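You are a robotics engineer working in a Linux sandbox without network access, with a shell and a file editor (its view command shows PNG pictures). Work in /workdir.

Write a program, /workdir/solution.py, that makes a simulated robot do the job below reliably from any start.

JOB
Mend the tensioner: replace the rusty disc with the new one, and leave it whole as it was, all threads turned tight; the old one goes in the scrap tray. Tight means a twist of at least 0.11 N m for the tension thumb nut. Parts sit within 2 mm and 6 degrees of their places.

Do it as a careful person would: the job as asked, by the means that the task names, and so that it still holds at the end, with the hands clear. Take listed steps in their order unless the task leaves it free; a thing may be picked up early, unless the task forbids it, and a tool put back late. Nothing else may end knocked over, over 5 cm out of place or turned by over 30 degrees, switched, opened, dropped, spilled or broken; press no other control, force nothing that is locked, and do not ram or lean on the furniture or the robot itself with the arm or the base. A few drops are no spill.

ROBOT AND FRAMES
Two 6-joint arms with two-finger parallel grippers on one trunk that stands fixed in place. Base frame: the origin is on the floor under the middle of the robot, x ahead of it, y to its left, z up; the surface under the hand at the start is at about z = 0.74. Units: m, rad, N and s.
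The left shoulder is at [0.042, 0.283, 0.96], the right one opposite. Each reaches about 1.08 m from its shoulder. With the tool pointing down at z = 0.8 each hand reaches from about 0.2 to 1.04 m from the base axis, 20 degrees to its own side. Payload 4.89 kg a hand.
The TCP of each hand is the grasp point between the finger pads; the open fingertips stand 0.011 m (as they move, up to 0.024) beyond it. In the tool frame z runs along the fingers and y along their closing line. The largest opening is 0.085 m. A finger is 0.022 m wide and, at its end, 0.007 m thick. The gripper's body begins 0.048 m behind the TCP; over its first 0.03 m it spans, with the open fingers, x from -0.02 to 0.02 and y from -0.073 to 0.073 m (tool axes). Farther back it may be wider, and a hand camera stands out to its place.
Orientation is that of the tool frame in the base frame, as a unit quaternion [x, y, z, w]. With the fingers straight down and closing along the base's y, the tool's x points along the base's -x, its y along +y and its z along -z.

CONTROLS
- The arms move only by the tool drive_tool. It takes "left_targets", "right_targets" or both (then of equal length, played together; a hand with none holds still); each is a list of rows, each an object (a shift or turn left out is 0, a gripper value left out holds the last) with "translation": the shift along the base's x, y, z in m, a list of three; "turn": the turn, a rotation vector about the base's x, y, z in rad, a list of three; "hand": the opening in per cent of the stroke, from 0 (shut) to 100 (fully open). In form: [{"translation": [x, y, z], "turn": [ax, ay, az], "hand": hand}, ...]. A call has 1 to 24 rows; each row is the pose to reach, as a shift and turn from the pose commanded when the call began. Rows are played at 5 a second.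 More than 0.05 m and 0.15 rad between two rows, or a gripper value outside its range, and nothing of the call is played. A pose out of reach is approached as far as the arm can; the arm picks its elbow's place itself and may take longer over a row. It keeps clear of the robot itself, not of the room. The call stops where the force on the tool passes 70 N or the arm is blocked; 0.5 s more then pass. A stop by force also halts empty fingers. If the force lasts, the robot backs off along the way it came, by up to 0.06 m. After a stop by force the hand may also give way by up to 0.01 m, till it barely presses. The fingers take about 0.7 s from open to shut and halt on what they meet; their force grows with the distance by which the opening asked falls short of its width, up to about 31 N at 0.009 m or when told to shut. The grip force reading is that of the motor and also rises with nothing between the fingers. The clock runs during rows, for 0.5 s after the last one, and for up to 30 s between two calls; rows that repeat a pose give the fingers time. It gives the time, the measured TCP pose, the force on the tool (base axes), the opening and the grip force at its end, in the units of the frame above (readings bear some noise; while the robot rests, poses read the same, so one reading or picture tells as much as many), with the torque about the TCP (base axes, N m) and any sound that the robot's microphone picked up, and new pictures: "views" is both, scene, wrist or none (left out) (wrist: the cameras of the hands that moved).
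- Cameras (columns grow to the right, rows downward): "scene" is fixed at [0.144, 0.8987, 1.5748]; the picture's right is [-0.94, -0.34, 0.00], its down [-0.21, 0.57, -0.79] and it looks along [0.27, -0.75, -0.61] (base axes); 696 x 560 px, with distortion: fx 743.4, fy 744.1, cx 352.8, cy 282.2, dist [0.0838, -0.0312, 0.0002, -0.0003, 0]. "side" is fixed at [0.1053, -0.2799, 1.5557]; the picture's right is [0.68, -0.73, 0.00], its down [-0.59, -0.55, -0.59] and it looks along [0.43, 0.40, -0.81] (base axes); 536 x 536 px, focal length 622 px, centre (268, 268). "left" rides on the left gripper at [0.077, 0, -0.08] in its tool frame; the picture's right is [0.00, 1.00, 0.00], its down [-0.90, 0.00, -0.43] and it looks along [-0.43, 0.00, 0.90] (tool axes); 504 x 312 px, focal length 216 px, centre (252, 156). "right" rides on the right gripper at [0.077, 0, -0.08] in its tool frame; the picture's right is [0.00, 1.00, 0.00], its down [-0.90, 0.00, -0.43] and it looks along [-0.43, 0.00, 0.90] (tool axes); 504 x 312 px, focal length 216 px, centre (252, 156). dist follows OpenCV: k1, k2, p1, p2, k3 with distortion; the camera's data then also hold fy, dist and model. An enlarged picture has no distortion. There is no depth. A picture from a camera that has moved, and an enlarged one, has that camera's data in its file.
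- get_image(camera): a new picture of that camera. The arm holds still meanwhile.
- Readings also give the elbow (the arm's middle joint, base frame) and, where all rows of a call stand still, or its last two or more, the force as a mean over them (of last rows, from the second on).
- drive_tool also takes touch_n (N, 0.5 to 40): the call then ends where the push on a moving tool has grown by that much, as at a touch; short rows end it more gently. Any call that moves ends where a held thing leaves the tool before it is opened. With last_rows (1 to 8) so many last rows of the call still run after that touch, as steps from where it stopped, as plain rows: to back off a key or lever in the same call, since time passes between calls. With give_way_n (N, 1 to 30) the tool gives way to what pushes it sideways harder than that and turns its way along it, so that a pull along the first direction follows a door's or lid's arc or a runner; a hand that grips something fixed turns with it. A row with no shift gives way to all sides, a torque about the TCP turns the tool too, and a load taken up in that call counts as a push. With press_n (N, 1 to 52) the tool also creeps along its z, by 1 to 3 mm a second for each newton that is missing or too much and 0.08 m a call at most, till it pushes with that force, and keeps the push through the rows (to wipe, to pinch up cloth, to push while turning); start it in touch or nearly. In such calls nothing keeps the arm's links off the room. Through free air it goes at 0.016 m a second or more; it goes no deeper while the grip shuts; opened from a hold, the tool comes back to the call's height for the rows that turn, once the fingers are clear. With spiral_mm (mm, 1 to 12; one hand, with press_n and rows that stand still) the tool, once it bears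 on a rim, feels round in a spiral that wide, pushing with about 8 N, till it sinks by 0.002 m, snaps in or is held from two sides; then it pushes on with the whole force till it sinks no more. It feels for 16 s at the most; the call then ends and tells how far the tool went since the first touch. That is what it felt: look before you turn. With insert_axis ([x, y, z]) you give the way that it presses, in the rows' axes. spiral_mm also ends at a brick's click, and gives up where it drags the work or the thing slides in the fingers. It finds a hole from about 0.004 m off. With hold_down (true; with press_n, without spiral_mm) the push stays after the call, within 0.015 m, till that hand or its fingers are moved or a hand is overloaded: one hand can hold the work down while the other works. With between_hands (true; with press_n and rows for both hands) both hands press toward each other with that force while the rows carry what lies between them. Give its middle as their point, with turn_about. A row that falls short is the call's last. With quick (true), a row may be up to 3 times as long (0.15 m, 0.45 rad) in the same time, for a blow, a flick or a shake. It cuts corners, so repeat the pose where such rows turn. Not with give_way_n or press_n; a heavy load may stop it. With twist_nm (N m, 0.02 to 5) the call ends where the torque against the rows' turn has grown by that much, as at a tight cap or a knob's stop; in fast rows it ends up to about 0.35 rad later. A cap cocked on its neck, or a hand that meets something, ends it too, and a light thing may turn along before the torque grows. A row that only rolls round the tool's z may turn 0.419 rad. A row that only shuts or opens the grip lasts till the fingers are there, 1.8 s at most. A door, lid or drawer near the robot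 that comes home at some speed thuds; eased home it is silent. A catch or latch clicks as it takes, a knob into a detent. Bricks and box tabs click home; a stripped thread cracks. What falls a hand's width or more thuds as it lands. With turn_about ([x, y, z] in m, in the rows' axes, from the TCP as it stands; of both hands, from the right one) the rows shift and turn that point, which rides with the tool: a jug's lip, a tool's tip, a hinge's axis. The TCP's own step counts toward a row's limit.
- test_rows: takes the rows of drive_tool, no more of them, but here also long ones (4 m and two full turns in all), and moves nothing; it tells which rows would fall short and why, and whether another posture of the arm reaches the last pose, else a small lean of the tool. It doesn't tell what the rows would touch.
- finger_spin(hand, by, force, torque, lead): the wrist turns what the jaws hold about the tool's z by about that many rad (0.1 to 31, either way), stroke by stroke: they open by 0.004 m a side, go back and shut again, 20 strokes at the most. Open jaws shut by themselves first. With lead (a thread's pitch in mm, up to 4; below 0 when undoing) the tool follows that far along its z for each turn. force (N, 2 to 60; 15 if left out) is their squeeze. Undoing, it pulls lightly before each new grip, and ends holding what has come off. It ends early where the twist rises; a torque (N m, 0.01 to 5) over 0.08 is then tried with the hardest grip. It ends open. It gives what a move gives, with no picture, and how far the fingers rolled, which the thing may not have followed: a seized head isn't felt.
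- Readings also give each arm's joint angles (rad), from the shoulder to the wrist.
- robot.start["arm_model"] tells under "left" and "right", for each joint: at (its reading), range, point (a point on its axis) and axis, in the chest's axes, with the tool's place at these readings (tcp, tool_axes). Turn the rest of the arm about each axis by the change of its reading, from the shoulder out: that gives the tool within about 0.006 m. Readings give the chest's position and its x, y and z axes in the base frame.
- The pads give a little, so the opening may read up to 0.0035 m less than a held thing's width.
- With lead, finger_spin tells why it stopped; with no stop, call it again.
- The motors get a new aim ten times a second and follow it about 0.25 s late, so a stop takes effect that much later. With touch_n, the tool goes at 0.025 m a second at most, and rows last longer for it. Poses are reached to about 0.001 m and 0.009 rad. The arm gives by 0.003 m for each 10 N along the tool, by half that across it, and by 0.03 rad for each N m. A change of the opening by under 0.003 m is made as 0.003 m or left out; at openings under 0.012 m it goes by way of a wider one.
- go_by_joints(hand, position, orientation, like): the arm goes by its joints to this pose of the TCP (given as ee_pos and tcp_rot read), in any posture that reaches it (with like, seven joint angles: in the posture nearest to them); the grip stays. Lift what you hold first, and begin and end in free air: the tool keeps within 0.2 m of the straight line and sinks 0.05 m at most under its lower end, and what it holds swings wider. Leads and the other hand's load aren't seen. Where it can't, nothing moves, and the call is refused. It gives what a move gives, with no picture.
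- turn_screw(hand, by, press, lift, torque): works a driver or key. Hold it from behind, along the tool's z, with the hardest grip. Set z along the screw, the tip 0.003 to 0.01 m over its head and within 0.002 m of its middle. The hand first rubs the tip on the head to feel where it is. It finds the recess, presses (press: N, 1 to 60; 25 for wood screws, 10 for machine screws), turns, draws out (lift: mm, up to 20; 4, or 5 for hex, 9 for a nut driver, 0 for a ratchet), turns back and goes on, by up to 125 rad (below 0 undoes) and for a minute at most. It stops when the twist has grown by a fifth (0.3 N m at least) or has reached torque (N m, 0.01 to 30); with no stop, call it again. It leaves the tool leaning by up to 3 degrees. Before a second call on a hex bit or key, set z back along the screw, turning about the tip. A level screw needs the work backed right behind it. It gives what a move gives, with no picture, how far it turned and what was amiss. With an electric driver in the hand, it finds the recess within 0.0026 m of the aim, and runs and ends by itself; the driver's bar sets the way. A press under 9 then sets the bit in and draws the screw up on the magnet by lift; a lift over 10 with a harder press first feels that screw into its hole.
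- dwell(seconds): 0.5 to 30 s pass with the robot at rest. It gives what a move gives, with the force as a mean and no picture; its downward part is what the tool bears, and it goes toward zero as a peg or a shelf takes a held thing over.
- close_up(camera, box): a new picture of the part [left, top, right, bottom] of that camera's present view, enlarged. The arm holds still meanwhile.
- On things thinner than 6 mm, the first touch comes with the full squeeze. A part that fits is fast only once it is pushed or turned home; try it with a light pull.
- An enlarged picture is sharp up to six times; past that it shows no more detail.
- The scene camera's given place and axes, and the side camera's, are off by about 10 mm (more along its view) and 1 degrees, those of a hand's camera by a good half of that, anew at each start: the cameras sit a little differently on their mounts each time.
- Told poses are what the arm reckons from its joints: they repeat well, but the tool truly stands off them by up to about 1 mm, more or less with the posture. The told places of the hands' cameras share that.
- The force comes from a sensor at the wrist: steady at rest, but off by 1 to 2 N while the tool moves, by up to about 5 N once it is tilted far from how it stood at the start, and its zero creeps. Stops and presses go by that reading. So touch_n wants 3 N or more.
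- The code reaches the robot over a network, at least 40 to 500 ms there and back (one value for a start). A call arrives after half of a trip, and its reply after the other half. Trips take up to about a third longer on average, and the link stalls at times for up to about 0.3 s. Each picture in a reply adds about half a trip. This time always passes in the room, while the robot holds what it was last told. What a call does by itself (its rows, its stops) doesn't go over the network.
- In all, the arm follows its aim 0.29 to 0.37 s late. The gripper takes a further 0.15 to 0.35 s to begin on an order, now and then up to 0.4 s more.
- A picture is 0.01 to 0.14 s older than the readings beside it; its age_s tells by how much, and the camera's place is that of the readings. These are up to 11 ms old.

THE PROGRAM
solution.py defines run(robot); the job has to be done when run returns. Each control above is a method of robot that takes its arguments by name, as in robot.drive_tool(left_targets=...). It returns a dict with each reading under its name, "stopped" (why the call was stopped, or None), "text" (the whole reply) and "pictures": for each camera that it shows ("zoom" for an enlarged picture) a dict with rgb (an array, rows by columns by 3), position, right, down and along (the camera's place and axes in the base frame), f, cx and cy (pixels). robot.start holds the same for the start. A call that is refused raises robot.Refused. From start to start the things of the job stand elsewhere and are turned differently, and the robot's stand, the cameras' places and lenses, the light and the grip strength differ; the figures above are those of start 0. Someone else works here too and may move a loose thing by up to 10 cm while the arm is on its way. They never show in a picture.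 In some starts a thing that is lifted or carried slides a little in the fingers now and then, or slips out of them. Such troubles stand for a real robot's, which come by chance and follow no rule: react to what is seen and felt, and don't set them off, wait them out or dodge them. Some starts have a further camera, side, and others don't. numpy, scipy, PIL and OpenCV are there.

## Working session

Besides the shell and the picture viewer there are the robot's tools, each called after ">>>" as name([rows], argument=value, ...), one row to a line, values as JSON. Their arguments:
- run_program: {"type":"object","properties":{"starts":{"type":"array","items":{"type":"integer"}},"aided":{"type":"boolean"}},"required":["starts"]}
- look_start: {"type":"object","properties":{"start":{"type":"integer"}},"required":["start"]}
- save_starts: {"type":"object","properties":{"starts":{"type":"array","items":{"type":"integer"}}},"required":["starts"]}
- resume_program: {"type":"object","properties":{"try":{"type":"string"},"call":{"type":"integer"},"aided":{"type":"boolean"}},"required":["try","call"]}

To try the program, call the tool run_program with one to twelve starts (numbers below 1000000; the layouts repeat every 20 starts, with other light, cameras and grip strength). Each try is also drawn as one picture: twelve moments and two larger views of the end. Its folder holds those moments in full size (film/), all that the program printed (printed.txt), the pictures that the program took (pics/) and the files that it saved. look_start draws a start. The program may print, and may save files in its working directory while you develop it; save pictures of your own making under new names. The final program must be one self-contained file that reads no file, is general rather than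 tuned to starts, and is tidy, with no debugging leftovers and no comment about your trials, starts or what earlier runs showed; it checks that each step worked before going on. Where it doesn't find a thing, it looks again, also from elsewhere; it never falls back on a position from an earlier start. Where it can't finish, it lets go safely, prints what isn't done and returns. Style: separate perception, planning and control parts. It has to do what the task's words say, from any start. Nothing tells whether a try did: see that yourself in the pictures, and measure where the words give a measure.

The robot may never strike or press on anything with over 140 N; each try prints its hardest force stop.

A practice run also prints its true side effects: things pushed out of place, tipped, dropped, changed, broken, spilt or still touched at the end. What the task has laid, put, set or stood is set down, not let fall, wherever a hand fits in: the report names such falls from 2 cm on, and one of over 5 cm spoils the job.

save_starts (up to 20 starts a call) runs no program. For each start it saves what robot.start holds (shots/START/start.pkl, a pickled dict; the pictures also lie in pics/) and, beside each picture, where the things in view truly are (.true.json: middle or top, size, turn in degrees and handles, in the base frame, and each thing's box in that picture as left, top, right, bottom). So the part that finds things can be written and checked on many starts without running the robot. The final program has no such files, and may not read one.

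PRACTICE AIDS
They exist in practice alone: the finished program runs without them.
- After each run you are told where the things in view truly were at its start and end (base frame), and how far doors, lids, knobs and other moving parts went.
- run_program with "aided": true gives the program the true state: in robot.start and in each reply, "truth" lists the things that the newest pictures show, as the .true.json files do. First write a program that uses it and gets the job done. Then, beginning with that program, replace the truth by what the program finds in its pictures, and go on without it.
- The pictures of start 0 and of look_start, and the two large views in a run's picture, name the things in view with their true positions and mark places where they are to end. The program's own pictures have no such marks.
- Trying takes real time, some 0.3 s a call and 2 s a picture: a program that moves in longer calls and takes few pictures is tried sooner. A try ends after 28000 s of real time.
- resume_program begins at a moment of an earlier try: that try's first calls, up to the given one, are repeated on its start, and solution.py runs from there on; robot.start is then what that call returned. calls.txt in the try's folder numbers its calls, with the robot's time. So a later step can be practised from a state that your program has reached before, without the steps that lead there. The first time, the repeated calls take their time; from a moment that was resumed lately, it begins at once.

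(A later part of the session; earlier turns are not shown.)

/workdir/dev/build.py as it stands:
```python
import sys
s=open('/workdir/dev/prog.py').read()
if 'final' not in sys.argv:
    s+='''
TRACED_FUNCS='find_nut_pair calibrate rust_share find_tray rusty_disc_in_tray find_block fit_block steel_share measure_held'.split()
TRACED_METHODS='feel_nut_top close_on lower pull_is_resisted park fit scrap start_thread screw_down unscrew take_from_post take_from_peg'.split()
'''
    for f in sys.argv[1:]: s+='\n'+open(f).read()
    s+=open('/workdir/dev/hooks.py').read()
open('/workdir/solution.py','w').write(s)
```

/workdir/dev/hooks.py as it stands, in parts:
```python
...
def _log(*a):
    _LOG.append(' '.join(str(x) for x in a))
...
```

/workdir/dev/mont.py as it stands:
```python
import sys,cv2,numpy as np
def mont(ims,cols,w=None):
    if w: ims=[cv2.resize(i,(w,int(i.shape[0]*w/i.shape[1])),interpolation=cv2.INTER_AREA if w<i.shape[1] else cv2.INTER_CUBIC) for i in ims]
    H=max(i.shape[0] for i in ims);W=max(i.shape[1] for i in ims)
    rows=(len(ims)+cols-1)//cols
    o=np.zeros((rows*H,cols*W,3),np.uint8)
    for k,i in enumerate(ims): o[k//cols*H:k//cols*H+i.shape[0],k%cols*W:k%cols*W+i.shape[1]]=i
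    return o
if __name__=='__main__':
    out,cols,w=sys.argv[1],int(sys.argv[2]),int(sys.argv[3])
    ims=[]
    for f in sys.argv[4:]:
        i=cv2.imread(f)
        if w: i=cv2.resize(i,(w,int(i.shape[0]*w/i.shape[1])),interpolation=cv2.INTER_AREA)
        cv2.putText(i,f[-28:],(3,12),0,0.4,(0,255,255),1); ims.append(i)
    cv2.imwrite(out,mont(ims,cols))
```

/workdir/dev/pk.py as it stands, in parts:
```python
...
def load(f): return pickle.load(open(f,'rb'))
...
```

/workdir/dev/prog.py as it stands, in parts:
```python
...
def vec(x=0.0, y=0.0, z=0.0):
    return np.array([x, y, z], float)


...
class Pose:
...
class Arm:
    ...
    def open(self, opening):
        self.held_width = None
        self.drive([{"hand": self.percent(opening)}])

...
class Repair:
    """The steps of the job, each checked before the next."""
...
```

>>> run_program(starts=[42,43,44,45,47,48,49,50,1006,2015,30013,400019])

```text
start 42: the program ran to its end; ended at 514 s after 249 calls; force stops 0; side effects: none; picture: runs/013_start42/film.png
truly, at the start (base frame, m): disc middle [0.562, 0.223, 0.764], turned -95.0 degrees; disc middle [0.565, 0.064, 0.783], turned -90.0 degrees; release washer middle [0.565, 0.064, 0.788], turned -90.0 degrees; tension spring middle [0.565, 0.064, 0.8], turned -90.0 degrees; disc middle [0.565, -0.004, 0.778], turned -90.0 degrees; disc middle [0.565, -0.004, 0.783], turned -90.0 degrees; release washer middle [0.565, -0.004, 0.788], turned -90.0 degrees; tension spring middle [0.565, -0.004, 0.8], turned -90.0 degrees; tension thumb nut middle [0.565, 0.064, 0.816], turned -90.0 degrees; tension thumb nut middle [0.565, -0.004, 0.816], turned -90.0 degrees; rusty disc middle [0.565, 0.064, 0.778], turned -90.0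 degrees; scrap tray top [0.599, -0.136, 0.744], turned -129.0 degrees; peg block middle [0.59, 0.265, 0.755], turned -95.0 degrees; scrap tray middle [0.599, -0.136, 0.751], turned -129.0 degrees; die spring middle [0.605, -0.315, 0.762], turned -90.0 degrees; eyelet anvil middle [0.51, -0.285, 0.76], turned -90.0 degrees
truly, at the end (base frame, m): disc middle [0.564, 0.064, 0.778], turned -136.0 degrees; disc middle [0.564, 0.064, 0.783], turned -91.0 degrees; release washer middle [0.565, 0.064, 0.788], turned -92.0 degrees; tension spring middle [0.564, 0.064, 0.8], turned -90.0 degrees; disc middle [0.565, -0.004, 0.778], turned -90.0 degrees; disc middle [0.565, -0.004, 0.783], turned -90.0 degrees; release washer middle [0.565, -0.004, 0.788], turned -90.0 degrees; tension spring middle [0.565, -0.004, 0.8], turned -90.0 degrees; tension thumb nut middle [0.565, 0.064, 0.816], turned 5.0 degrees; tension thumb nut middle [0.565, -0.004, 0.816], turned -90.0 degrees; rusty disc middle [0.6, -0.136, 0.746], turned -91.0 degrees; scrap tray top [0.599, -0.136, 0.744], turned -129.0 degrees; eyelet anvil middle [0.51, -0.405, 0.76], turned -90.0 degrees; eyelet anvil middle [0.51, -0.365, 0.76], turned -90.0 degrees; hook anvil middle [0.51, -0.325, 0.76], turned -90.0 degrees; scrap tray middle [0.599, -0.136, 0.751], turned -129.0 degrees
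The tensioner is mended and the rusty disc lies in the scrap tray.
calls 249 sim 513.6 real 635

start 43: the program ran to its end; ended at 464 s after 248 calls; force stops 0; side effects: none; picture: runs/013_start43/film.png
truly, at the start (base frame, m): disc middle [0.513, 0.164, 0.764], turned -90.0 degrees; disc middle [0.565, 0.014, 0.783], turned -90.0 degrees; release washer middle [0.565, 0.014, 0.788], turned -90.0 degrees; tension spring middle [0.565, 0.014, 0.8], turned -90.0 degrees; disc middle [0.565, -0.054, 0.778], turned -90.0 degrees; disc middle [0.565, -0.054, 0.783], turned -90.0 degrees; release washer middle [0.565, -0.054, 0.788], turned -90.0 degrees; tension spring middle [0.565, -0.054, 0.8], turned -90.0 degrees; tension thumb nut middle [0.565, 0.014, 0.816], turned -90.0 degrees; tension thumb nut middle [0.565, -0.054, 0.816], turned -90.0 degrees; rusty disc middle [0.565, 0.014, 0.778], turned -90.0 degrees; scrap tray top [0.536, -0.223, 0.744], turned -75.0 degrees; die spring middle [0.605, -0.365, 0.762], turned -90.0 degrees; die spring middle [0.605, -0.43, 0.762], turned -90.0 degrees; eyelet anvil middle [0.51, -0.335, 0.76], turned -90.0 degrees; hook anvil middle [0.51, -0.375, 0.76], turned -90.0 degrees
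truly, at the end (base frame, m): disc middle [0.564, 0.014, 0.778], turned -45.0 degrees; disc middle [0.565, 0.014, 0.783], turned -90.0 degrees; release washer middle [0.565, 0.014, 0.788], turned -90.0 degrees; tension spring middle [0.565, 0.014, 0.8], turned -90.0 degrees; disc middle [0.565, -0.054, 0.778], turned -90.0 degrees; disc middle [0.565, -0.054, 0.783], turned -90.0 degrees; release washer middle [0.565, -0.054, 0.788], turned -90.0 degrees; tension spring middle [0.565, -0.054, 0.8], turned -90.0 degrees; tension thumb nut middle [0.565, 0.014, 0.816], turned 8.0 degrees; tension thumb nut middle [0.565, -0.054, 0.816], turned -90.0 degrees; rusty disc middle [0.536, -0.223, 0.746], turned -90.0 degrees; scrap tray top [0.536, -0.223, 0.744], turned -75.0 degrees; eyelet anvil middle [0.51, -0.455, 0.76], turned -90.0 degrees; eyelet anvil middle [0.51, -0.415, 0.76], turned -90.0 degrees; peg block middle [0.537, 0.21, 0.755], turned -90.0 degrees; hook anvil middle [0.51, -0.375, 0.76], turned -90.0 degrees
The tensioner is mended and the rusty disc lies in the scrap tray.
calls 248 sim 464.1 real 590

start 44: the program ran to its end; ended at 546 s after 249 calls; force stops 0; side effects: none; picture: runs/013_start44/film.png
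truly, at the start (base frame, m): disc middle [0.474, 0.185, 0.764], turned -73.0 degrees; disc middle [0.565, 0.064, 0.783], turned -90.0 degrees; release washer middle [0.565, 0.064, 0.788], turned -90.0 degrees; tension spring middle [0.565, 0.064, 0.8], turned -90.0 degrees; disc middle [0.565, -0.004, 0.778], turned -90.0 degrees; disc middle [0.565, -0.004, 0.783], turned -90.0 degrees; release washer middle [0.565, -0.004, 0.788], turned -90.0 degrees; tension spring middle [0.565, -0.004, 0.8], turned -90.0 degrees; tension thumb nut middle [0.565, 0.064, 0.816], turned -90.0 degrees; tension thumb nut middle [0.565, -0.004, 0.816], turned -90.0 degrees; rusty disc middle [0.565, 0.064, 0.778], turned -90.0 degrees; scrap tray top [0.448, -0.032, 0.744], turned -77.0 degrees; die spring middle [0.605, -0.315, 0.762], turned -90.0 degrees; die spring middle [0.605, -0.38, 0.762], turned -90.0 degrees; eyelet anvil middle [0.51, -0.285, 0.76], turned -90.0 degrees; hook anvil middle [0.51, -0.325, 0.76], turned -90.0 degrees
truly, at the end (base frame, m): disc middle [0.565, 0.064, 0.778], turned -46.0 degrees; disc middle [0.565, 0.064, 0.783], turned -100.0 degrees; release washer middle [0.565, 0.064, 0.788], turned -103.0 degrees; tension spring middle [0.564, 0.064, 0.8], turned -90.0 degrees; disc middle [0.565, -0.004, 0.778], turned -90.0 degrees; disc middle [0.565, -0.004, 0.783], turned -90.0 degrees; release washer middle [0.565, -0.004, 0.788], turned -90.0 degrees; tension spring middle [0.565, -0.004, 0.8], turned -90.0 degrees; tension thumb nut middle [0.565, 0.064, 0.816], turned 4.0 degrees; tension thumb nut middle [0.565, -0.004, 0.816], turned -90.0 degrees; rusty disc middle [0.449, -0.032, 0.746], turned -90.0 degrees; scrap tray top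 [0.448, -0.032, 0.744], turned -77.0 degrees; scrap tray middle [0.448, -0.032, 0.751], turned -77.0 degrees; eyelet anvil middle [0.51, -0.405, 0.76], turned -90.0 degrees; leaflet middle [0.758, 0.123, 0.873], turned -90.0 degrees; eyelet anvil middle [0.51, -0.365, 0.76], turned -90.0 degrees
The tensioner is mended and the rusty disc lies in the scrap tray.
calls 249 sim 545.8 real 671

start 45: the program ran to its end; ended at 459 s after 248 calls; force stops 0; side effects: none; picture: runs/013_start45/film.png
truly, at the start (base frame, m): disc middle [0.416, 0.202, 0.764], turned -116.0 degrees; disc middle [0.565, 0.064, 0.783], turned -90.0 degrees; release washer middle [0.565, 0.064, 0.788], turned -90.0 degrees; tension spring middle [0.565, 0.064, 0.8], turned -90.0 degrees; disc middle [0.565, -0.004, 0.778], turned -90.0 degrees; disc middle [0.565, -0.004, 0.783], turned -90.0 degrees; release washer middle [0.565, -0.004, 0.788], turned -90.0 degrees; tension spring middle [0.565, -0.004, 0.8], turned -90.0 degrees; tension thumb nut middle [0.565, 0.064, 0.816], turned -90.0 degrees; tension thumb nut middle [0.565, -0.004, 0.816], turned -90.0 degrees; rusty disc middle [0.565, 0.064, 0.778], turned -90.0 degrees; scrap tray top [0.554, -0.149, 0.744], turned -55.0 degrees; die spring middle [0.605, -0.315, 0.762], turned -90.0 degrees; eyelet anvil middle [0.51, -0.285, 0.76], turned -90.0 degrees; hook anvil middle [0.51, -0.325, 0.76], turned -90.0 degrees; die spring middle [0.605, -0.38, 0.762], turned -90.0 degrees
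truly, at the end (base frame, m): disc middle [0.565, 0.063, 0.778], turned -135.0 degrees; disc middle [0.565, 0.063, 0.783], turned -89.0 degrees; release washer middle [0.564, 0.064, 0.788], turned -89.0 degrees; tension spring middle [0.565, 0.064, 0.8], turned -90.0 degrees; disc middle [0.565, -0.004, 0.778], turned -90.0 degrees; disc middle [0.565, -0.004, 0.783], turned -90.0 degrees; release washer middle [0.565, -0.004, 0.788], turned -90.0 degrees; tension spring middle [0.565, -0.004, 0.8], turned -90.0 degrees; tension thumb nut middle [0.565, 0.064, 0.816], turned 9.0 degrees; tension thumb nut middle [0.565, -0.004, 0.816], turned -90.0 degrees; rusty disc middle [0.555, -0.149, 0.746], turned -90.0 degrees; scrap tray top [0.554, -0.149, 0.744], turned -55.0 degrees; eyelet anvil middle [0.51, -0.405, 0.76], turned -90.0 degrees; peg block middle [0.457, 0.232, 0.755], turned -116.0 degrees; eyelet anvil middle [0.51, -0.365, 0.76], turned -90.0 degrees; scrap tray middle [0.554, -0.149, 0.751], turned -55.0 degrees
The tensioner is mended and the rusty disc lies in the scrap tray.
calls 248 sim 458.7 real 596

start 47: the program ran to its end; ended at 557 s after 248 calls; force stops 0; side effects: none; picture: runs/013_start47/film.png
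truly, at the start (base frame, m): disc middle [0.532, 0.139, 0.764], turned -94.0 degrees; disc middle [0.565, 0.014, 0.783], turned -90.0 degrees; release washer middle [0.565, 0.014, 0.788], turned -90.0 degrees; tension spring middle [0.565, 0.014, 0.8], turned -90.0 degrees; disc middle [0.565, -0.054, 0.778], turned -90.0 degrees; disc middle [0.565, -0.054, 0.783], turned -90.0 degrees; release washer middle [0.565, -0.054, 0.788], turned -90.0 degrees; tension spring middle [0.565, -0.054, 0.8], turned -90.0 degrees; tension thumb nut middle [0.565, 0.014, 0.816], turned -90.0 degrees; tension thumb nut middle [0.565, -0.054, 0.816], turned -90.0 degrees; rusty disc middle [0.565, 0.014, 0.778], turned -90.0 degrees; scrap tray top [0.596, -0.182, 0.744], turned -77.0 degrees; peg block middle [0.559, 0.182, 0.755], turned -94.0 degrees; die spring middle [0.605, -0.365, 0.762], turned -90.0 degrees; scrap tray middle [0.596, -0.182, 0.751], turned -77.0 degrees; eyelet anvil middle [0.51, -0.335, 0.76], turned -90.0 degrees
truly, at the end (base frame, m): disc middle [0.565, 0.014, 0.778], turned -136.0 degrees; disc middle [0.564, 0.014, 0.783], turned -90.0 degrees; release washer middle [0.564, 0.014, 0.788], turned -91.0 degrees; tension spring middle [0.565, 0.014, 0.8], turned -88.0 degrees; disc middle [0.565, -0.054, 0.778], turned -90.0 degrees; disc middle [0.565, -0.054, 0.783], turned -90.0 degrees; release washer middle [0.565, -0.054, 0.788], turned -90.0 degrees; tension spring middle [0.565, -0.054, 0.8], turned -90.0 degrees; tension thumb nut middle [0.565, 0.014, 0.816], turned 3.0 degrees; tension thumb nut middle [0.565, -0.054, 0.816], turned -90.0 degrees; rusty disc middle [0.596, -0.182, 0.746], turned -91.0 degrees; scrap tray top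 [0.596, -0.182, 0.744], turned -77.0 degrees; eyelet anvil middle [0.51, -0.455, 0.76], turned -90.0 degrees; eyelet anvil middle [0.51, -0.415, 0.76], turned -90.0 degrees; peg block middle [0.559, 0.182, 0.755], turned -94.0 degrees; hook anvil middle [0.51, -0.375, 0.76], turned -90.0 degrees
The tensioner is mended and the rusty disc lies in the scrap tray.
calls 248 sim 557.1 real 714

start 48: the program ran to its end; ended at 563 s after 248 calls; force stops 0; side effects: none; picture: runs/013_start48/film.png
truly, at the start (base frame, m): disc middle [0.523, 0.211, 0.764], turned -102.0 degrees; disc middle [0.565, 0.064, 0.783], turned -90.0 degrees; release washer middle [0.565, 0.064, 0.788], turned -90.0 degrees; tension spring middle [0.565, 0.064, 0.8], turned -90.0 degrees; disc middle [0.565, -0.004, 0.778], turned -90.0 degrees; disc middle [0.565, -0.004, 0.783], turned -90.0 degrees; release washer middle [0.565, -0.004, 0.788], turned -90.0 degrees; tension spring middle [0.565, -0.004, 0.8], turned -90.0 degrees; tension thumb nut middle [0.565, 0.064, 0.816], turned -90.0 degrees; tension thumb nut middle [0.565, -0.004, 0.816], turned -90.0 degrees; rusty disc middle [0.565, 0.064, 0.778], turned -90.0 degrees; scrap tray top [0.596, -0.167, 0.744], turned -82.0 degrees; eyelet anvil middle [0.51, -0.285, 0.76], turned -90.0 degrees; hook anvil middle [0.51, -0.325, 0.76], turned -90.0 degrees; scrap tray middle [0.596, -0.167, 0.751], turned -82.0 degrees; die spring middle [0.605, -0.315, 0.762], turned -90.0 degrees
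truly, at the end (base frame, m): disc middle [0.565, 0.064, 0.778], turned -145.0 degrees; disc middle [0.565, 0.064, 0.783], turned -90.0 degrees; release washer middle [0.565, 0.064, 0.788], turned -91.0 degrees; tension spring middle [0.565, 0.064, 0.8], turned -119.0 degrees; disc middle [0.565, -0.004, 0.778], turned -90.0 degrees; disc middle [0.565, -0.004, 0.783], turned -90.0 degrees; release washer middle [0.565, -0.004, 0.788], turned -90.0 degrees; tension spring middle [0.565, -0.004, 0.8], turned -90.0 degrees; tension thumb nut middle [0.565, 0.064, 0.816], turned 3.0 degrees; tension thumb nut middle [0.565, -0.004, 0.816], turned -90.0 degrees; rusty disc middle [0.596, -0.167, 0.746], turned -89.0 degrees; scrap tray top [0.596, -0.167, 0.744], turned -82.0 degrees; eyelet anvil middle [0.51, -0.405, 0.76], turned -90.0 degrees; eyelet anvil middle [0.51, -0.365, 0.76], turned -90.0 degrees; peg block middle [0.556, 0.249, 0.755], turned -102.0 degrees; hook anvil middle [0.51, -0.325, 0.76], turned -90.0 degrees
The tensioner is mended and the rusty disc lies in the scrap tray.
calls 248 sim 562.7 real 701

start 49: the program ran to its end; ended at 490 s after 248 calls; force stops 0; side effects: none; picture: runs/013_start49/film.png
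truly, at the start (base frame, m): disc middle [0.458, 0.164, 0.764], turned -61.0 degrees; disc middle [0.565, 0.064, 0.783], turned -90.0 degrees; release washer middle [0.565, 0.064, 0.788], turned -90.0 degrees; tension spring middle [0.565, 0.064, 0.8], turned -90.0 degrees; disc middle [0.565, -0.004, 0.778], turned -90.0 degrees; disc middle [0.565, -0.004, 0.783], turned -90.0 degrees; release washer middle [0.565, -0.004, 0.788], turned -90.0 degrees; tension spring middle [0.565, -0.004, 0.8], turned -90.0 degrees; tension thumb nut middle [0.565, 0.064, 0.816], turned -90.0 degrees; tension thumb nut middle [0.565, -0.004, 0.816], turned -90.0 degrees; rusty disc middle [0.565, 0.064, 0.778], turned -90.0 degrees; scrap tray top [0.542, -0.161, 0.744], turned -86.0 degrees; eyelet anvil middle [0.51, -0.285, 0.76], turned -90.0 degrees; hook anvil middle [0.51, -0.325, 0.76], turned -90.0 degrees; die spring middle [0.605, -0.315, 0.762], turned -90.0 degrees; eyelet anvil middle [0.51, -0.365, 0.76], turned -90.0 degrees
truly, at the end (base frame, m): disc middle [0.565, 0.064, 0.778], turned -29.0 degrees; disc middle [0.565, 0.063, 0.783], turned -90.0 degrees; release washer middle [0.565, 0.064, 0.788], turned -90.0 degrees; tension spring middle [0.565, 0.064, 0.8], turned -90.0 degrees; disc middle [0.565, -0.004, 0.778], turned -90.0 degrees; disc middle [0.565, -0.004, 0.783], turned -90.0 degrees; release washer middle [0.565, -0.004, 0.788], turned -90.0 degrees; tension spring middle [0.565, -0.004, 0.8], turned -90.0 degrees; tension thumb nut middle [0.565, 0.064, 0.816], turned 6.0 degrees; tension thumb nut middle [0.565, -0.004, 0.816], turned -90.0 degrees; rusty disc middle [0.543, -0.161, 0.746], turned -90.0 degrees; scrap tray top [0.542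, -0.161, 0.744], turned -86.0 degrees; eyelet anvil middle [0.51, -0.405, 0.76], turned -90.0 degrees; peg block middle [0.458, 0.215, 0.755], turned -61.0 degrees; eyelet anvil middle [0.51, -0.365, 0.76], turned -90.0 degrees; hook anvil middle [0.51, -0.325, 0.76], turned -90.0 degrees
The tensioner is mended and the rusty disc lies in the scrap tray.
calls 248 sim 489.8 real 643

start 50: the program ran to its end; ended at 456 s after 248 calls; force stops 0; side effects: none; picture: runs/013_start50/film.png
truly, at the start (base frame, m): disc middle [0.634, 0.199, 0.764], turned -56.0 degrees; disc middle [0.565, 0.064, 0.783], turned -90.0 degrees; release washer middle [0.565, 0.064, 0.788], turned -90.0 degrees; tension spring middle [0.565, 0.064, 0.8], turned -90.0 degrees; disc middle [0.565, -0.004, 0.778], turned -90.0 degrees; disc middle [0.565, -0.004, 0.783], turned -90.0 degrees; release washer middle [0.565, -0.004, 0.788], turned -90.0 degrees; tension spring middle [0.565, -0.004, 0.8], turned -90.0 degrees; tension thumb nut middle [0.565, 0.064, 0.816], turned -90.0 degrees; tension thumb nut middle [0.565, -0.004, 0.816], turned -90.0 degrees; rusty disc middle [0.565, 0.064, 0.778], turned -90.0 degrees; scrap tray top [0.42, -0.026, 0.744], turned 36.0 degrees; leaflet middle [0.793, -0.108, 0.873], turned -91.0 degrees; die spring middle [0.605, -0.315, 0.762], turned -90.0 degrees; die spring middle [0.605, -0.38, 0.762], turned -90.0 degrees; eyelet anvil middle [0.51, -0.285, 0.76], turned -90.0 degrees
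truly, at the end (base frame, m): disc middle [0.565, 0.064, 0.778], turned -45.0 degrees; disc middle [0.565, 0.064, 0.783], turned -91.0 degrees; release washer middle [0.565, 0.063, 0.788], turned -90.0 degrees; tension spring middle [0.565, 0.064, 0.8], turned -90.0 degrees; disc middle [0.565, -0.004, 0.778], turned -90.0 degrees; disc middle [0.565, -0.004, 0.783], turned -90.0 degrees; release washer middle [0.565, -0.004, 0.788], turned -90.0 degrees; tension spring middle [0.565, -0.004, 0.8], turned -90.0 degrees; tension thumb nut middle [0.565, 0.064, 0.816], turned 6.0 degrees; tension thumb nut middle [0.565, -0.004, 0.816], turned -90.0 degrees; rusty disc middle [0.421, -0.026, 0.746], turned -90.0 degrees; scrap tray top [0.42, -0.026, 0.744], turned 36.0 degrees; scrap tray middle [0.42, -0.026, 0.751], turned 36.0 degrees; eyelet anvil middle [0.51, -0.405, 0.76], turned -90.0 degrees; eyelet anvil middle [0.51, -0.365, 0.76], turned -90.0 degrees; hook anvil middle [0.51, -0.325, 0.76], turned -90.0 degrees
The tensioner is mended and the rusty disc lies in the scrap tray.
calls 248 sim 455.6 real 585

start 1006: the program ran to its end; ended at 494 s after 248 calls; force stops 0; side effects: none; picture: runs/013_start1006/film.png
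truly, at the start (base frame, m): disc middle [0.441, 0.159, 0.764], turned -105.0 degrees; disc middle [0.565, 0.064, 0.783], turned -90.0 degrees; release washer middle [0.565, 0.064, 0.788], turned -90.0 degrees; tension spring middle [0.565, 0.064, 0.8], turned -90.0 degrees; disc middle [0.565, -0.004, 0.778], turned -90.0 degrees; disc middle [0.565, -0.004, 0.783], turned -90.0 degrees; release washer middle [0.565, -0.004, 0.788], turned -90.0 degrees; tension spring middle [0.565, -0.004, 0.8], turned -90.0 degrees; tension thumb nut middle [0.565, 0.064, 0.816], turned -90.0 degrees; tension thumb nut middle [0.565, -0.004, 0.816], turned -90.0 degrees; rusty disc middle [0.565, 0.064, 0.778], turned -90.0 degrees; scrap tray top [0.471, -0.16, 0.744], turned -57.0 degrees; die spring middle [0.605, -0.315, 0.762], turned -90.0 degrees; eyelet anvil middle [0.51, -0.285, 0.76], turned -90.0 degrees; die spring middle [0.605, -0.38, 0.762], turned -90.0 degrees; hook anvil middle [0.51, -0.325, 0.76], turned -90.0 degrees
truly, at the end (base frame, m): disc middle [0.565, 0.063, 0.778], turned -134.0 degrees; disc middle [0.565, 0.063, 0.783], turned -90.0 degrees; release washer middle [0.565, 0.064, 0.788], turned -90.0 degrees; tension spring middle [0.564, 0.064, 0.8], turned -91.0 degrees; disc middle [0.565, -0.004, 0.778], turned -90.0 degrees; disc middle [0.565, -0.004, 0.783], turned -90.0 degrees; release washer middle [0.565, -0.004, 0.788], turned -90.0 degrees; tension spring middle [0.565, -0.004, 0.8], turned -90.0 degrees; tension thumb nut middle [0.565, 0.064, 0.816], turned 7.0 degrees; tension thumb nut middle [0.565, -0.004, 0.816], turned -90.0 degrees; rusty disc middle [0.472, -0.161, 0.746], turned -78.0 degrees; scrap tray top [0.471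, -0.16, 0.744], turned -57.0 degrees; peg block middle [0.475, 0.196, 0.755], turned -105.0 degrees; eyelet anvil middle [0.51, -0.405, 0.76], turned -90.0 degrees; eyelet anvil middle [0.51, -0.365, 0.76], turned -90.0 degrees; scrap tray middle [0.471, -0.16, 0.751], turned -57.0 degrees
The tensioner is mended and the rusty disc lies in the scrap tray.
calls 248 sim 493.7 real 654

start 2015: the program ran to its end; ended at 493 s after 248 calls; force stops 0; side effects: none; picture: runs/013_start2015/film.png
truly, at the start (base frame, m): disc middle [0.741, 0.25, 0.764], turned -91.0 degrees; disc middle [0.665, 0.164, 0.783], turned -90.0 degrees; release washer middle [0.665, 0.164, 0.788], turned -90.0 degrees; tension spring middle [0.665, 0.164, 0.8], turned -90.0 degrees; disc middle [0.665, 0.096, 0.778], turned -90.0 degrees; disc middle [0.665, 0.096, 0.783], turned -90.0 degrees; release washer middle [0.665, 0.096, 0.788], turned -90.0 degrees; tension spring middle [0.665, 0.096, 0.8], turned -90.0 degrees; tension thumb nut middle [0.665, 0.164, 0.816], turned -90.0 degrees; tension thumb nut middle [0.665, 0.096, 0.816], turned -90.0 degrees; rusty disc middle [0.665, 0.164, 0.778], turned -90.0 degrees; scrap tray top [0.733, 0.02, 0.744], turned 76.0 degrees; eyelet anvil middle [0.61, -0.185, 0.76], turned -90.0 degrees; hook anvil middle [0.61, -0.225, 0.76], turned -90.0 degrees; peg block middle [0.765, 0.295, 0.755], turned -91.0 degrees; eyelet anvil middle [0.61, -0.265, 0.76], turned -90.0 degrees
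truly, at the end (base frame, m): disc middle [0.664, 0.164, 0.778], turned -135.0 degrees; disc middle [0.665, 0.163, 0.783], turned -80.0 degrees; release washer middle [0.665, 0.164, 0.788], turned -89.0 degrees; tension spring middle [0.664, 0.164, 0.8], turned -90.0 degrees; disc middle [0.665, 0.096, 0.778], turned -90.0 degrees; disc middle [0.665, 0.096, 0.783], turned -90.0 degrees; release washer middle [0.665, 0.096, 0.788], turned -90.0 degrees; tension spring middle [0.665, 0.096, 0.8], turned -90.0 degrees; tension thumb nut middle [0.665, 0.164, 0.816], turned 16.0 degrees; tension thumb nut middle [0.665, 0.096, 0.816], turned -90.0 degrees; rusty disc middle [0.734, 0.02, 0.746], turned -90.0 degrees; scrap tray top [0.733, 0.02, 0.744], turned 76.0 degrees; eyelet anvil middle [0.61, -0.185, 0.76], turned -90.0 degrees; hook punch middle [0.61, -0.655, 0.768], turned -90.0 degrees; scrap tray middle [0.733, 0.02, 0.751], turned 76.0 degrees; eyelet punch middle [0.61, -0.695, 0.768], turned -90.0 degrees
The tensioner is mended and the rusty disc lies in the scrap tray.
calls 248 sim 492.7 real 621

start 30013: the program ran to its end; ended at 483 s after 248 calls; force stops 0; side effects: none; picture: runs/013_start30013/film.png
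truly, at the start (base frame, m): disc middle [0.677, 0.209, 0.764], turned -82.0 degrees; disc middle [0.615, 0.114, 0.783], turned -90.0 degrees; release washer middle [0.615, 0.114, 0.788], turned -90.0 degrees; tension spring middle [0.615, 0.114, 0.8], turned -90.0 degrees; disc middle [0.615, 0.046, 0.778], turned -90.0 degrees; disc middle [0.615, 0.046, 0.783], turned -90.0 degrees; release washer middle [0.615, 0.046, 0.788], turned -90.0 degrees; tension spring middle [0.615, 0.046, 0.8], turned -90.0 degrees; tension thumb nut middle [0.615, 0.114, 0.816], turned -90.0 degrees; tension thumb nut middle [0.615, 0.046, 0.816], turned -90.0 degrees; rusty disc middle [0.615, 0.114, 0.778], turned -90.0 degrees; scrap tray top [0.539, -0.092, 0.744], turned -103.0 degrees; peg block middle [0.694, 0.257, 0.755], turned -82.0 degrees; eyelet anvil middle [0.56, -0.235, 0.76], turned -90.0 degrees; scrap tray middle [0.539, -0.092, 0.751], turned -103.0 degrees; hook anvil middle [0.56, -0.275, 0.76], turned -90.0 degrees
truly, at the end (base frame, m): disc middle [0.615, 0.114, 0.778], turned -45.0 degrees; disc middle [0.615, 0.113, 0.783], turned -90.0 degrees; release washer middle [0.614, 0.114, 0.788], turned -89.0 degrees; tension spring middle [0.615, 0.114, 0.8], turned -90.0 degrees; disc middle [0.615, 0.046, 0.778], turned -90.0 degrees; disc middle [0.615, 0.046, 0.783], turned -90.0 degrees; release washer middle [0.615, 0.046, 0.788], turned -90.0 degrees; tension spring middle [0.615, 0.046, 0.8], turned -90.0 degrees; tension thumb nut middle [0.615, 0.114, 0.816], turned 5.0 degrees; tension thumb nut middle [0.615, 0.046, 0.816], turned -90.0 degrees; rusty disc middle [0.541, -0.093, 0.746], turned -90.0 degrees; scrap tray top [0.539, -0.092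, 0.744], turned -103.0 degrees; scrap tray middle [0.539, -0.092, 0.751], turned -103.0 degrees; eyelet anvil middle [0.56, -0.355, 0.76], turned -90.0 degrees; hook punch middle [0.56, -0.705, 0.768], turned -90.0 degrees; eyelet anvil middle [0.56, -0.315, 0.76], turned -90.0 degrees
The tensioner is mended and the rusty disc lies in the scrap tray.
calls 248 sim 483.1 real 613

start 400019: the program ran to its end; ended at 516 s after 253 calls; force stops 0; side effects: none; picture: runs/013_start400019/film.png
truly, at the start (base frame, m): disc middle [0.459, 0.169, 0.764], turned -122.0 degrees; disc middle [0.565, 0.014, 0.783], turned -90.0 degrees; release washer middle [0.565, 0.014, 0.788], turned -90.0 degrees; tension spring middle [0.565, 0.014, 0.8], turned -90.0 degrees; disc middle [0.565, -0.054, 0.778], turned -90.0 degrees; disc middle [0.565, -0.054, 0.783], turned -90.0 degrees; release washer middle [0.565, -0.054, 0.788], turned -90.0 degrees; tension spring middle [0.565, -0.054, 0.8], turned -90.0 degrees; tension thumb nut middle [0.565, 0.014, 0.816], turned -90.0 degrees; tension thumb nut middle [0.565, -0.054, 0.816], turned -90.0 degrees; rusty disc middle [0.565, 0.014, 0.778], turned -90.0 degrees; scrap tray top [0.65, -0.015, 0.744], turned -86.0 degrees; eyelet anvil middle [0.51, -0.335, 0.76], turned -90.0 degrees; peg block middle [0.503, 0.194, 0.755], turned -122.0 degrees; hook anvil middle [0.51, -0.375, 0.76], turned -90.0 degrees; die spring middle [0.605, -0.365, 0.762], turned -90.0 degrees
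truly, at the end (base frame, m): disc middle [0.565, 0.013, 0.778], turned -135.0 degrees; disc middle [0.565, 0.013, 0.783], turned -90.0 degrees; release washer middle [0.565, 0.014, 0.788], turned -90.0 degrees; tension spring middle [0.565, 0.014, 0.8], turned -91.0 degrees; disc middle [0.565, -0.054, 0.778], turned -90.0 degrees; disc middle [0.565, -0.054, 0.783], turned -90.0 degrees; release washer middle [0.565, -0.054, 0.788], turned -90.0 degrees; tension spring middle [0.565, -0.054, 0.8], turned -90.0 degrees; tension thumb nut middle [0.565, 0.014, 0.816], turned 1.0 degrees; tension thumb nut middle [0.565, -0.054, 0.816], turned -90.0 degrees; rusty disc middle [0.651, -0.016, 0.746], turned -90.0 degrees; scrap tray top [0.651, -0.015, 0.744], turned -86.0 degrees; eyelet anvil middle [0.51, -0.455, 0.76], turned -90.0 degrees; peg block middle [0.503, 0.195, 0.755], turned -122.0 degrees; eyelet anvil middle [0.51, -0.415, 0.76], turned -90.0 degrees; hook anvil middle [0.51, -0.375, 0.76], turned -90.0 degrees
The tensioner is mended and the rusty disc lies in the scrap tray.
calls 253 sim 515.7 real 659
```

```bash
cd /workdir && cp dev/prog.py dev/prog_v1.py && python3 dev/ana.py runs/013_*
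```

```text
1006 cal 0.85 0.89 top 0.8235 0.8228 blk [1.4 1.2] q0.63 tray [4. 1.] spin 9.268 hq0.77 
     th:-0.4,20.9 sp:-0.5,24.1 wa:-0.4,24.4 up:-0.0,22.9 ne:-0.2,20.2 up:-0.0,20.2 wa:-0.1,20.7 sp:+0.3,24.4 th:+0.6,20.6 th:+0.4,20.6
     618 622 618 619 757 815 881 910 150
2015 cal 0.80 0.87 top 0.8232 0.8228 blk [1.2 0.9] q0.64 tray [5. 1.] spin 9.25 hq0.78 
     th:-0.8,22.0 sp:-0.1,24.6 wa:-1.1,25.0 up:-0.7,21.7 ne:-0.3,20.8 up:+0.1,19.9 wa:-0.4,21.6 sp:-0.7,25.1 th:-0.4,20.3 th:-0.5,20.4
     616 620 611 615 754 821 870 906 147
30013 cal 0.83 0.86 top 0.8232 0.8232 blk [1.4 1.3] q0.53 tray [1. 1.] spin 9.268 hq0.73 
     th:+0.0,20.6 sp:-0.1,24.9 wa:-0.2,24.8 up:+0.4,22.3 ne:+0.1,20.2 up:-0.5,20.1 wa:-0.4,21.2 sp:+0.4,24.8 th:+0.1,20.0 th:+0.0,17.0
     617 618 616 627 755 823 874 909 149
400019 cal 0.81 0.82 top 0.8227 0.8231 blk [2.2 1.5] q0.62 tray [4. 1.] spin 9.32 hq0.72 
     th:-0.8,21.2 sp:-0.6,24.9 wa:-0.6,25.2 up:-0.4,22.9 ne:+0.1,20.5 up:-0.3,20.8 wa:+0.3,21.1 sp:+0.2,24.4 th:+1.2,20.7 th:+1.0,20.8
     617 616 612 615 757 815 876 909 145
42 cal 0.85 0.88 top 0.8235 0.8227 blk [1.9 1.2] q0.59 tray [2. 3.] spin 9.32 hq0.76 
     th:-0.1,20.9 sp:-0.8,24.4 wa:-0.9,25.2 up:-1.1,22.6 ne:-0.3,20.2 up:+0.3,20.0 wa:-0.2,21.3 sp:+0.2,24.7 th:-0.2,19.9 th:-0.5,20.2
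     620 620 614 619 758 821 873 911 149
43 cal 0.87 0.90 top 0.8232 0.8228 blk [1.5 1.8] q0.50 tray [1. 4.] spin 9.32 hq0.70 
     th:-0.8,21.0 sp:-0.6,24.7 wa:-0.4,24.3 up:-0.3,22.8 ne:-0.5,20.5 up:-0.1,20.4 wa:+0.3,20.9 sp:-1.1,24.5 th:-0.5,20.6 th:-0.7,20.8
     620 619 618 620 761 814 874 908 146
44 cal 0.81 0.80 top 0.8234 0.8229 blk [1.2 1.7] q0.54 tray [0. 0.] spin 9.303 hq0.61 
     th:-0.3,18.8 sp:-0.7,24.3 wa:-0.7,24.2 up:+0.1,22.6 ne:-0.4,20.5 up:-1.0,20.3 wa:-0.7,21.2 sp:-0.8,24.5 th:+0.2,20.4 th:+0.2,20.3
     622 622 615 627 762 821 878 911 151
45 cal 0.83 0.85 top 0.8228 0.8231 blk [1.9 1. ] q0.62 tray [2. 2.] spin 9.32 hq0.70 
     th:-0.8,21.1 sp:-0.5,25.1 wa:-0.4,25.1 up:+0.0,22.5 ne:-0.5,20.7 up:-0.1,20.5 wa:-0.8,21.4 sp:-0.9,24.3 th:-0.0,20.0 th:-0.1,20.1
     619 620 616 620 757 819 875 911 149
47 cal 0.86 0.88 top 0.8227 0.8230 blk [1.2 1. ] q0.61 tray [2. 2.] spin 9.285 hq0.69 
     th:-0.4,21.1 sp:-0.2,24.1 wa:-0.2,24.7 up:+0.2,22.4 ne:-0.1,20.4 up:+0.4,20.5 wa:-0.2,20.6 sp:-0.2,24.3 th:+0.1,19.6 th:+0.0,19.7
     625 624 618 623 760 823 881 911 151
48 cal 0.87 0.89 top 0.8236 0.8225 blk [1.5 0.9] q0.59 tray [2. 3.] spin 9.25 hq0.74 
     th:-0.8,20.4 sp:-0.1,24.7 wa:-0.9,25.1 up:-0.4,22.8 ne:-0.6,20.1 up:-0.3,20.2 wa:-0.6,21.8 sp:-0.0,24.3 th:+0.4,20.2 th:+0.4,20.2
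     615 617 610 619 755 819 868 907 147
49 cal 0.85 0.88 top 0.8231 0.8230 blk [1.5 1.4] q0.53 tray [0. 3.] spin 9.268 hq0.72 
     th:-0.6,21.0 sp:-0.7,24.2 wa:-1.0,24.1 up:-0.2,22.8 ne:+0.3,19.4 up:-0.0,20.4 wa:+0.1,21.0 sp:-0.1,24.4 th:-0.0,19.9 th:-0.1,19.9
     622 622 618 622 764 817 876 911 149
50 cal 0.83 0.89 top 0.8231 0.8229 blk [1.6 0.8] q0.51 tray [1. 0.] spin 9.25 hq0.68 
     th:-0.1,20.4 sp:-0.2,24.9 wa:-0.4,24.6 up:-0.0,22.9 ne:-0.4,20.2 up:-0.6,20.6 wa:-0.3,20.7 sp:+0.2,24.5 th:-0.1,20.5 th:-0.1,20.4
     619 618 614 616 759 812 879 911 150
```

```bash
cd /workdir && diff <(grep '^\*' runs/013_start400019/log.txt | cut -d' ' -f2) <(grep '^\*' runs/012_start39/log.txt | cut -d' ' -f2); grep -n -A14 "take_from_post rusty" runs/013_start400019/log.txt | cut -c1-170; sed -n '/take_from_peg new/,$p' runs/013_start400019/log.txt | grep "fit_block" | cut -c1-100
```

```text
64,66d63
< find_block
< fit_block
< fit_block
186:* take_from_post rusty disc -> None
187-  #131 drive_ t246.6 [0.6786, -0.0159, 0.89] j0.436 w0.03 F[0.2, 0.5, -0.1] T-0.02   
188-  #132 close_ tNone None j0 wNone FNone T0   
189-* find_tray -> [650.7, -14.5, 744.0]
190-  #133 drive_ t248.9 [0.6506, -0.0146, 0.7998] j0.452 w0.03 F[0.7, 0.9, 0.6] T0.01   
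191-  #134 drive_ t252.6 [0.6503, -0.0145, 0.7671] j0.452 w0.03 F[0.3, 0.9, 1.6] T-0.01 {'touch_n': 4} stopped in row 13 (left hand): touch 
192-  #135 drive_ t254.2 [0.6502, -0.0146, 0.767] j0.452 w0.0387 F[0.4, 0.8, 0.5] T0.01   
193-  #136 drive_ t256.5 [0.6507, -0.0145, 0.8694] j0.452 w0.0387 F[0.7, 0.5, -0.4] T-0.02   
194-  #137 drive_ t257.8 [0.681, -0.0141, 0.8898] j0.428 w0.0387 F[0.2, 1.0, 0.3] T-0.01   
195-  #138 close_ tNone None j0 wNone FNone T0   
196-* find_tray -> [651.5, -14.2, 744.0]
197-* rusty_disc_in_tray -> True
198-* scrap rusty disc -> None
199-  #139 drive_ t261.0 [0.5328, 0.1954, 0.8894] j0.185 w0.0387 F[0.7, 0.3, 0.0] T0.02   
200-  #140 close_ tNone None j0 wNone FNone T0   
* fit_block -> [([503.1, 195.3, -0.6] r[-0.0, -0.0, -122.2]) 0.9507]
* fit_block -> [([503.2, 194.2, 0.4] r[-0.0, -0.0, -122.3]) 0.7995]
* fit_block -> [([503.3, 195.2, -0.4] r[-0.0, -0.0, -122.2]) 0.9309]
* fit_block -> [([503.0, 194.9, -0.6] r[-0.0, -0.0, -122.2]) 0.6759]
* fit_block -> [([503.3, 195.0, -0.3] r[-0.0, -0.0, -122.2]) 0.9106]
* fit_block -> [([503.3, 195.1, -0.7] r[-0.0, -0.0, -122.2]) 0.7605]
* fit_block -> [([503.3, 195.7, -0.7] r[-0.0, -0.0, -122.2]) 0.9207]
* fit_block -> [([503.0, 195.1, -0.6] r[-0.0, -0.0, -122.2]) 0.6986]
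```

```bash
cd /workdir && ls shots/0 shots/0/pics 2>/dev/null | head -30; python3 - <<'E'
import json,glob
for s in range(20):
    out={}
    for f in glob.glob(f'shots/{s}/**/*.true.json',recursive=True):
        d=json.load(open(f)); d=d if isinstance(d,list) else d.get('things',d)
        for t in d:
            if t['name'] in('leaflet','peg block','scrap tray','rusty disc') and 'centre' in t: out[(t['name'],tuple(t['centre']))]=t
    print(s,'; '.join(f"{k[0][:5]} {[round(x,3) for x in k[1][:2]]}"+(f" {t.get('size')} {t.get('turn_deg',t.get('turn'))}" if k[0]=='leaflet' else '') for k,t in sorted(out.items())))
print(t)
E
```

```text
shots/0:
pics
start.pkl

shots/0/pics:
000_left.json
000_left.png
000_left.true.json
000_right.json
000_right.png
000_right.true.json
000_scene.json
000_scene.png
000_scene.true.json
000_side.json
000_side.png
000_side.true.json
0 peg b [0.496, 0.164]; rusty [0.565, 0.014]; scrap [0.442, -0.093]
1 leafl [0.852, -0.112] [0.42, 0.193, 0.265] None; rusty [0.565, 0.014]
2 rusty [0.565, 0.064]; scrap [0.599, -0.136]
3 rusty [0.565, 0.014]
4 rusty [0.565, 0.064]
5 peg b [0.457, 0.232]; rusty [0.565, 0.064]; scrap [0.554, -0.149]
6 rusty [0.565, 0.064]
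7 peg b [0.559, 0.182]; rusty [0.565, 0.014]; scrap [0.596, -0.182]
8 peg b [0.556, 0.249]; rusty [0.565, 0.064]; scrap [0.596, -0.167]
9 leafl [0.799, -0.059] [0.42, 0.193, 0.265] None; rusty [0.565, 0.064]; scrap [0.542, -0.161]
10 leafl [0.793, -0.108] [0.42, 0.193, 0.265] None; rusty [0.565, 0.064]
11 rusty [0.565, 0.064]; scrap [0.532, -0.155]
12 rusty [0.565, 0.064]; scrap [0.533, -0.125]
13 rusty [0.615, 0.114]; scrap [0.539, -0.092]
14 rusty [0.565, 0.064]
15 rusty [0.665, 0.164]
16 rusty [0.565, 0.114]; scrap [0.509, -0.082]
17 rusty [0.615, 0.114]; scrap [0.593, -0.103]
18 rusty [0.565, 0.064]; scrap [0.455, -0.132]
19 leafl [0.833, -0.088] [0.42, 0.193, 0.265] None; peg b [0.503, 0.194]; rusty [0.565, 0.014]
{'name': 'peg block', 'centre': [0.503, 0.194, 0.755], 'size': [0.14, 0.092, 0.03], 'yaw': -122.0, 'tilt': 0, 'foot_top_z': [0.74, 0.77], 'box': [171, 0, 274, 52]}
```

```bash
cd /workdir && python3 - <<'E'
import glob,cv2,sys
sys.path.insert(0,'dev')
from mont import mont
ims=[]
for s in range(20):
    i=cv2.imread(f'shots/{s}/pics/000_scene.png'); cv2.putText(i,str(s),(5,40),0,1.4,(0,255,255),3); ims.append(i)
cv2.imwrite('dev/m1.png',mont(ims,5,380))
E
```

```text
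(no output)
```

View /workdir/dev/m1.png

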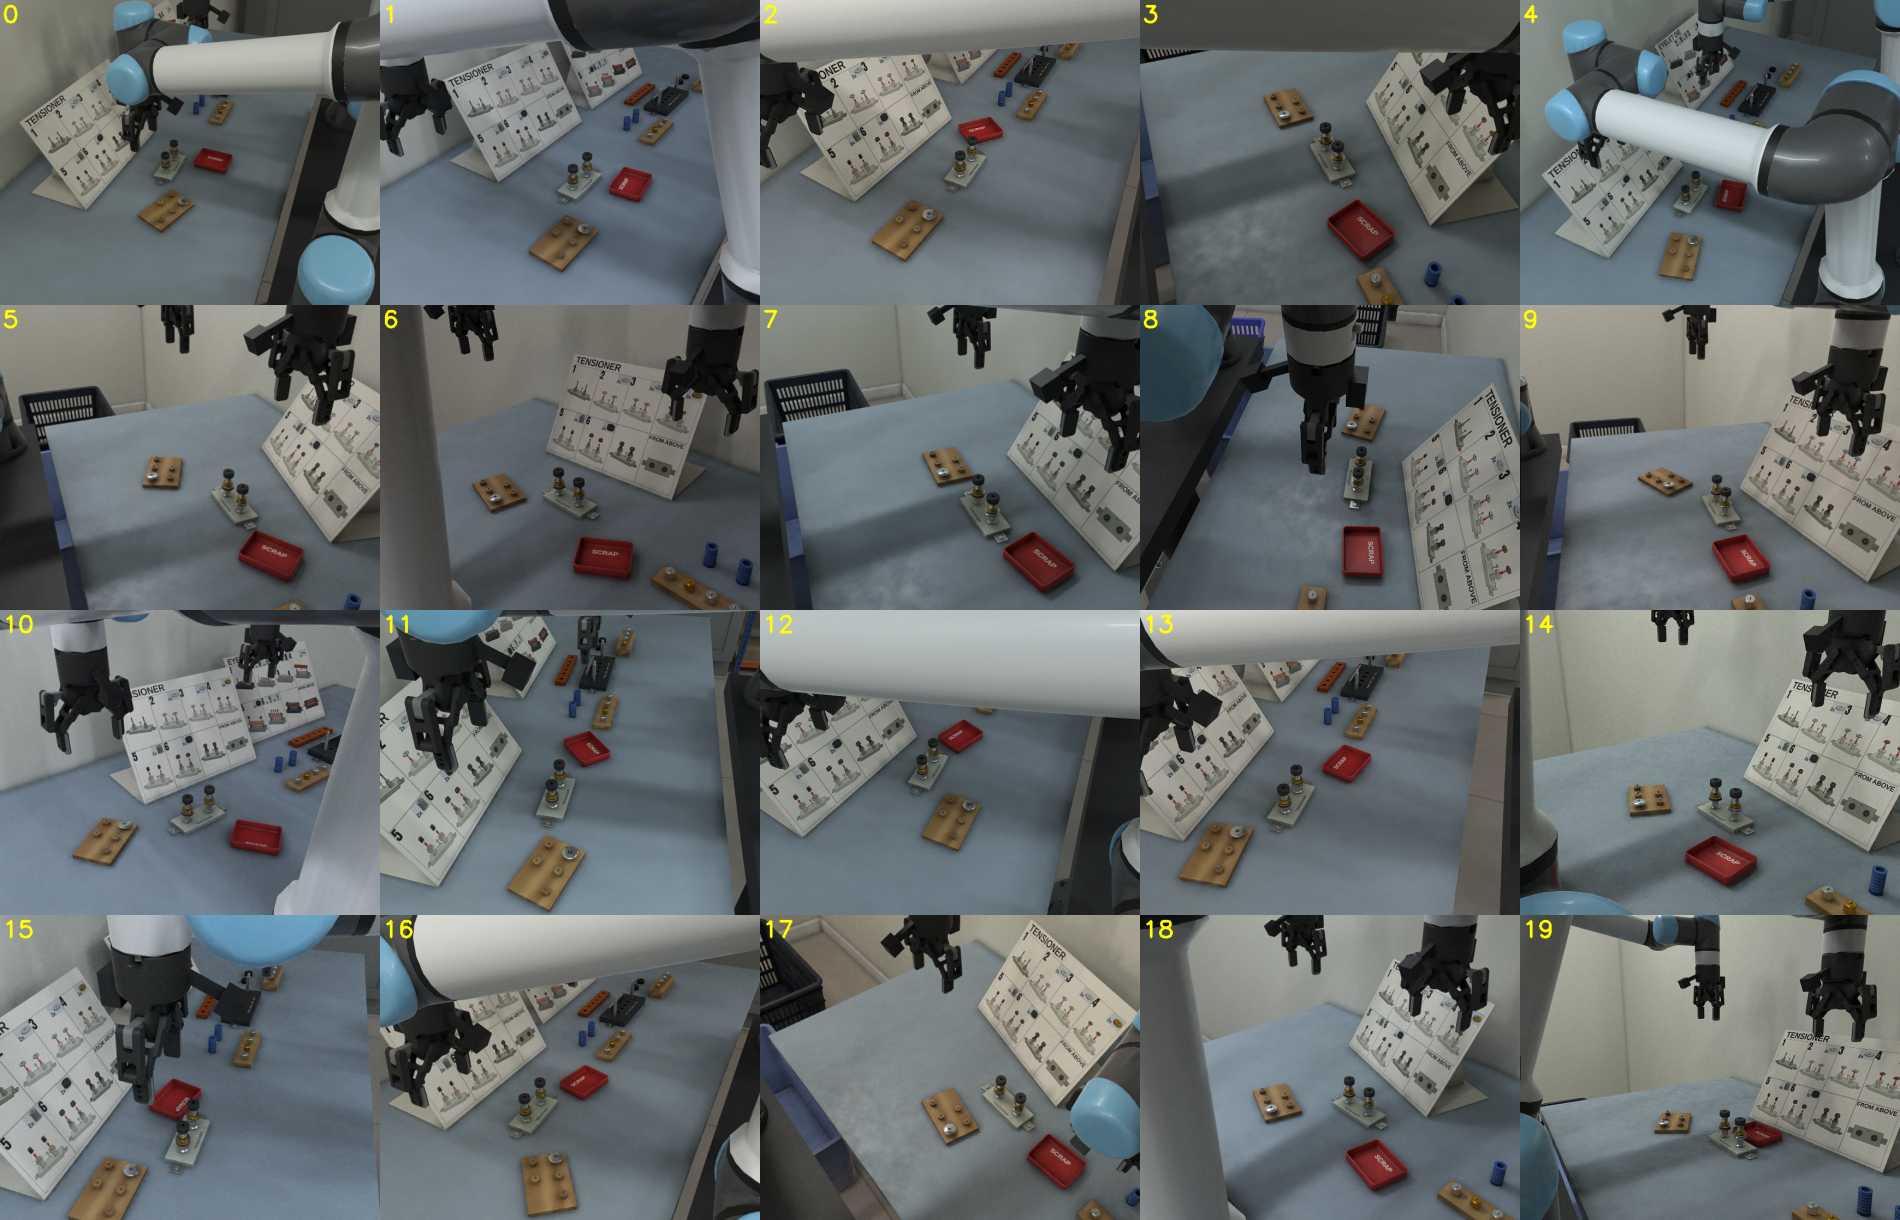

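```bash
cd /workdir && cat > dev/inj_err.py <<'E'
# dev only: the first in-hand measurement of every carry is made wrong, as if the part had slid after it
_mg=Repair.measure_grip
def _measure_grip(self,part):
    g=_mg(self,part)
    st=self.__dict__.setdefault('_inj',dict(rng=np.random.default_rng(int(abs(self.arm.robot.start['left_ee_pos'][0])*1e4)),seen={}))
    import sys as _s
    key=(part.name,_s._getframe(1).f_code.co_name)
    st['seen'][key]=st['seen'].get(key,0)+1
    if st['seen'][key]==1:
        e=st['rng'].uniform(0.0012,0.004); a=st['rng'].uniform(0,2*np.pi)
        d=vec(e*np.cos(a),e*np.sin(a),st['rng'].choice([0,0.0025]))
        _log('! inject',key,(d*1000).round(1))
        return Pose(g.pos+d,g.rot)
    return g
Repair.measure_grip=_measure_grip
E
python3 dev/build.py dev/inj_err.py
```

```text
(no output)
```

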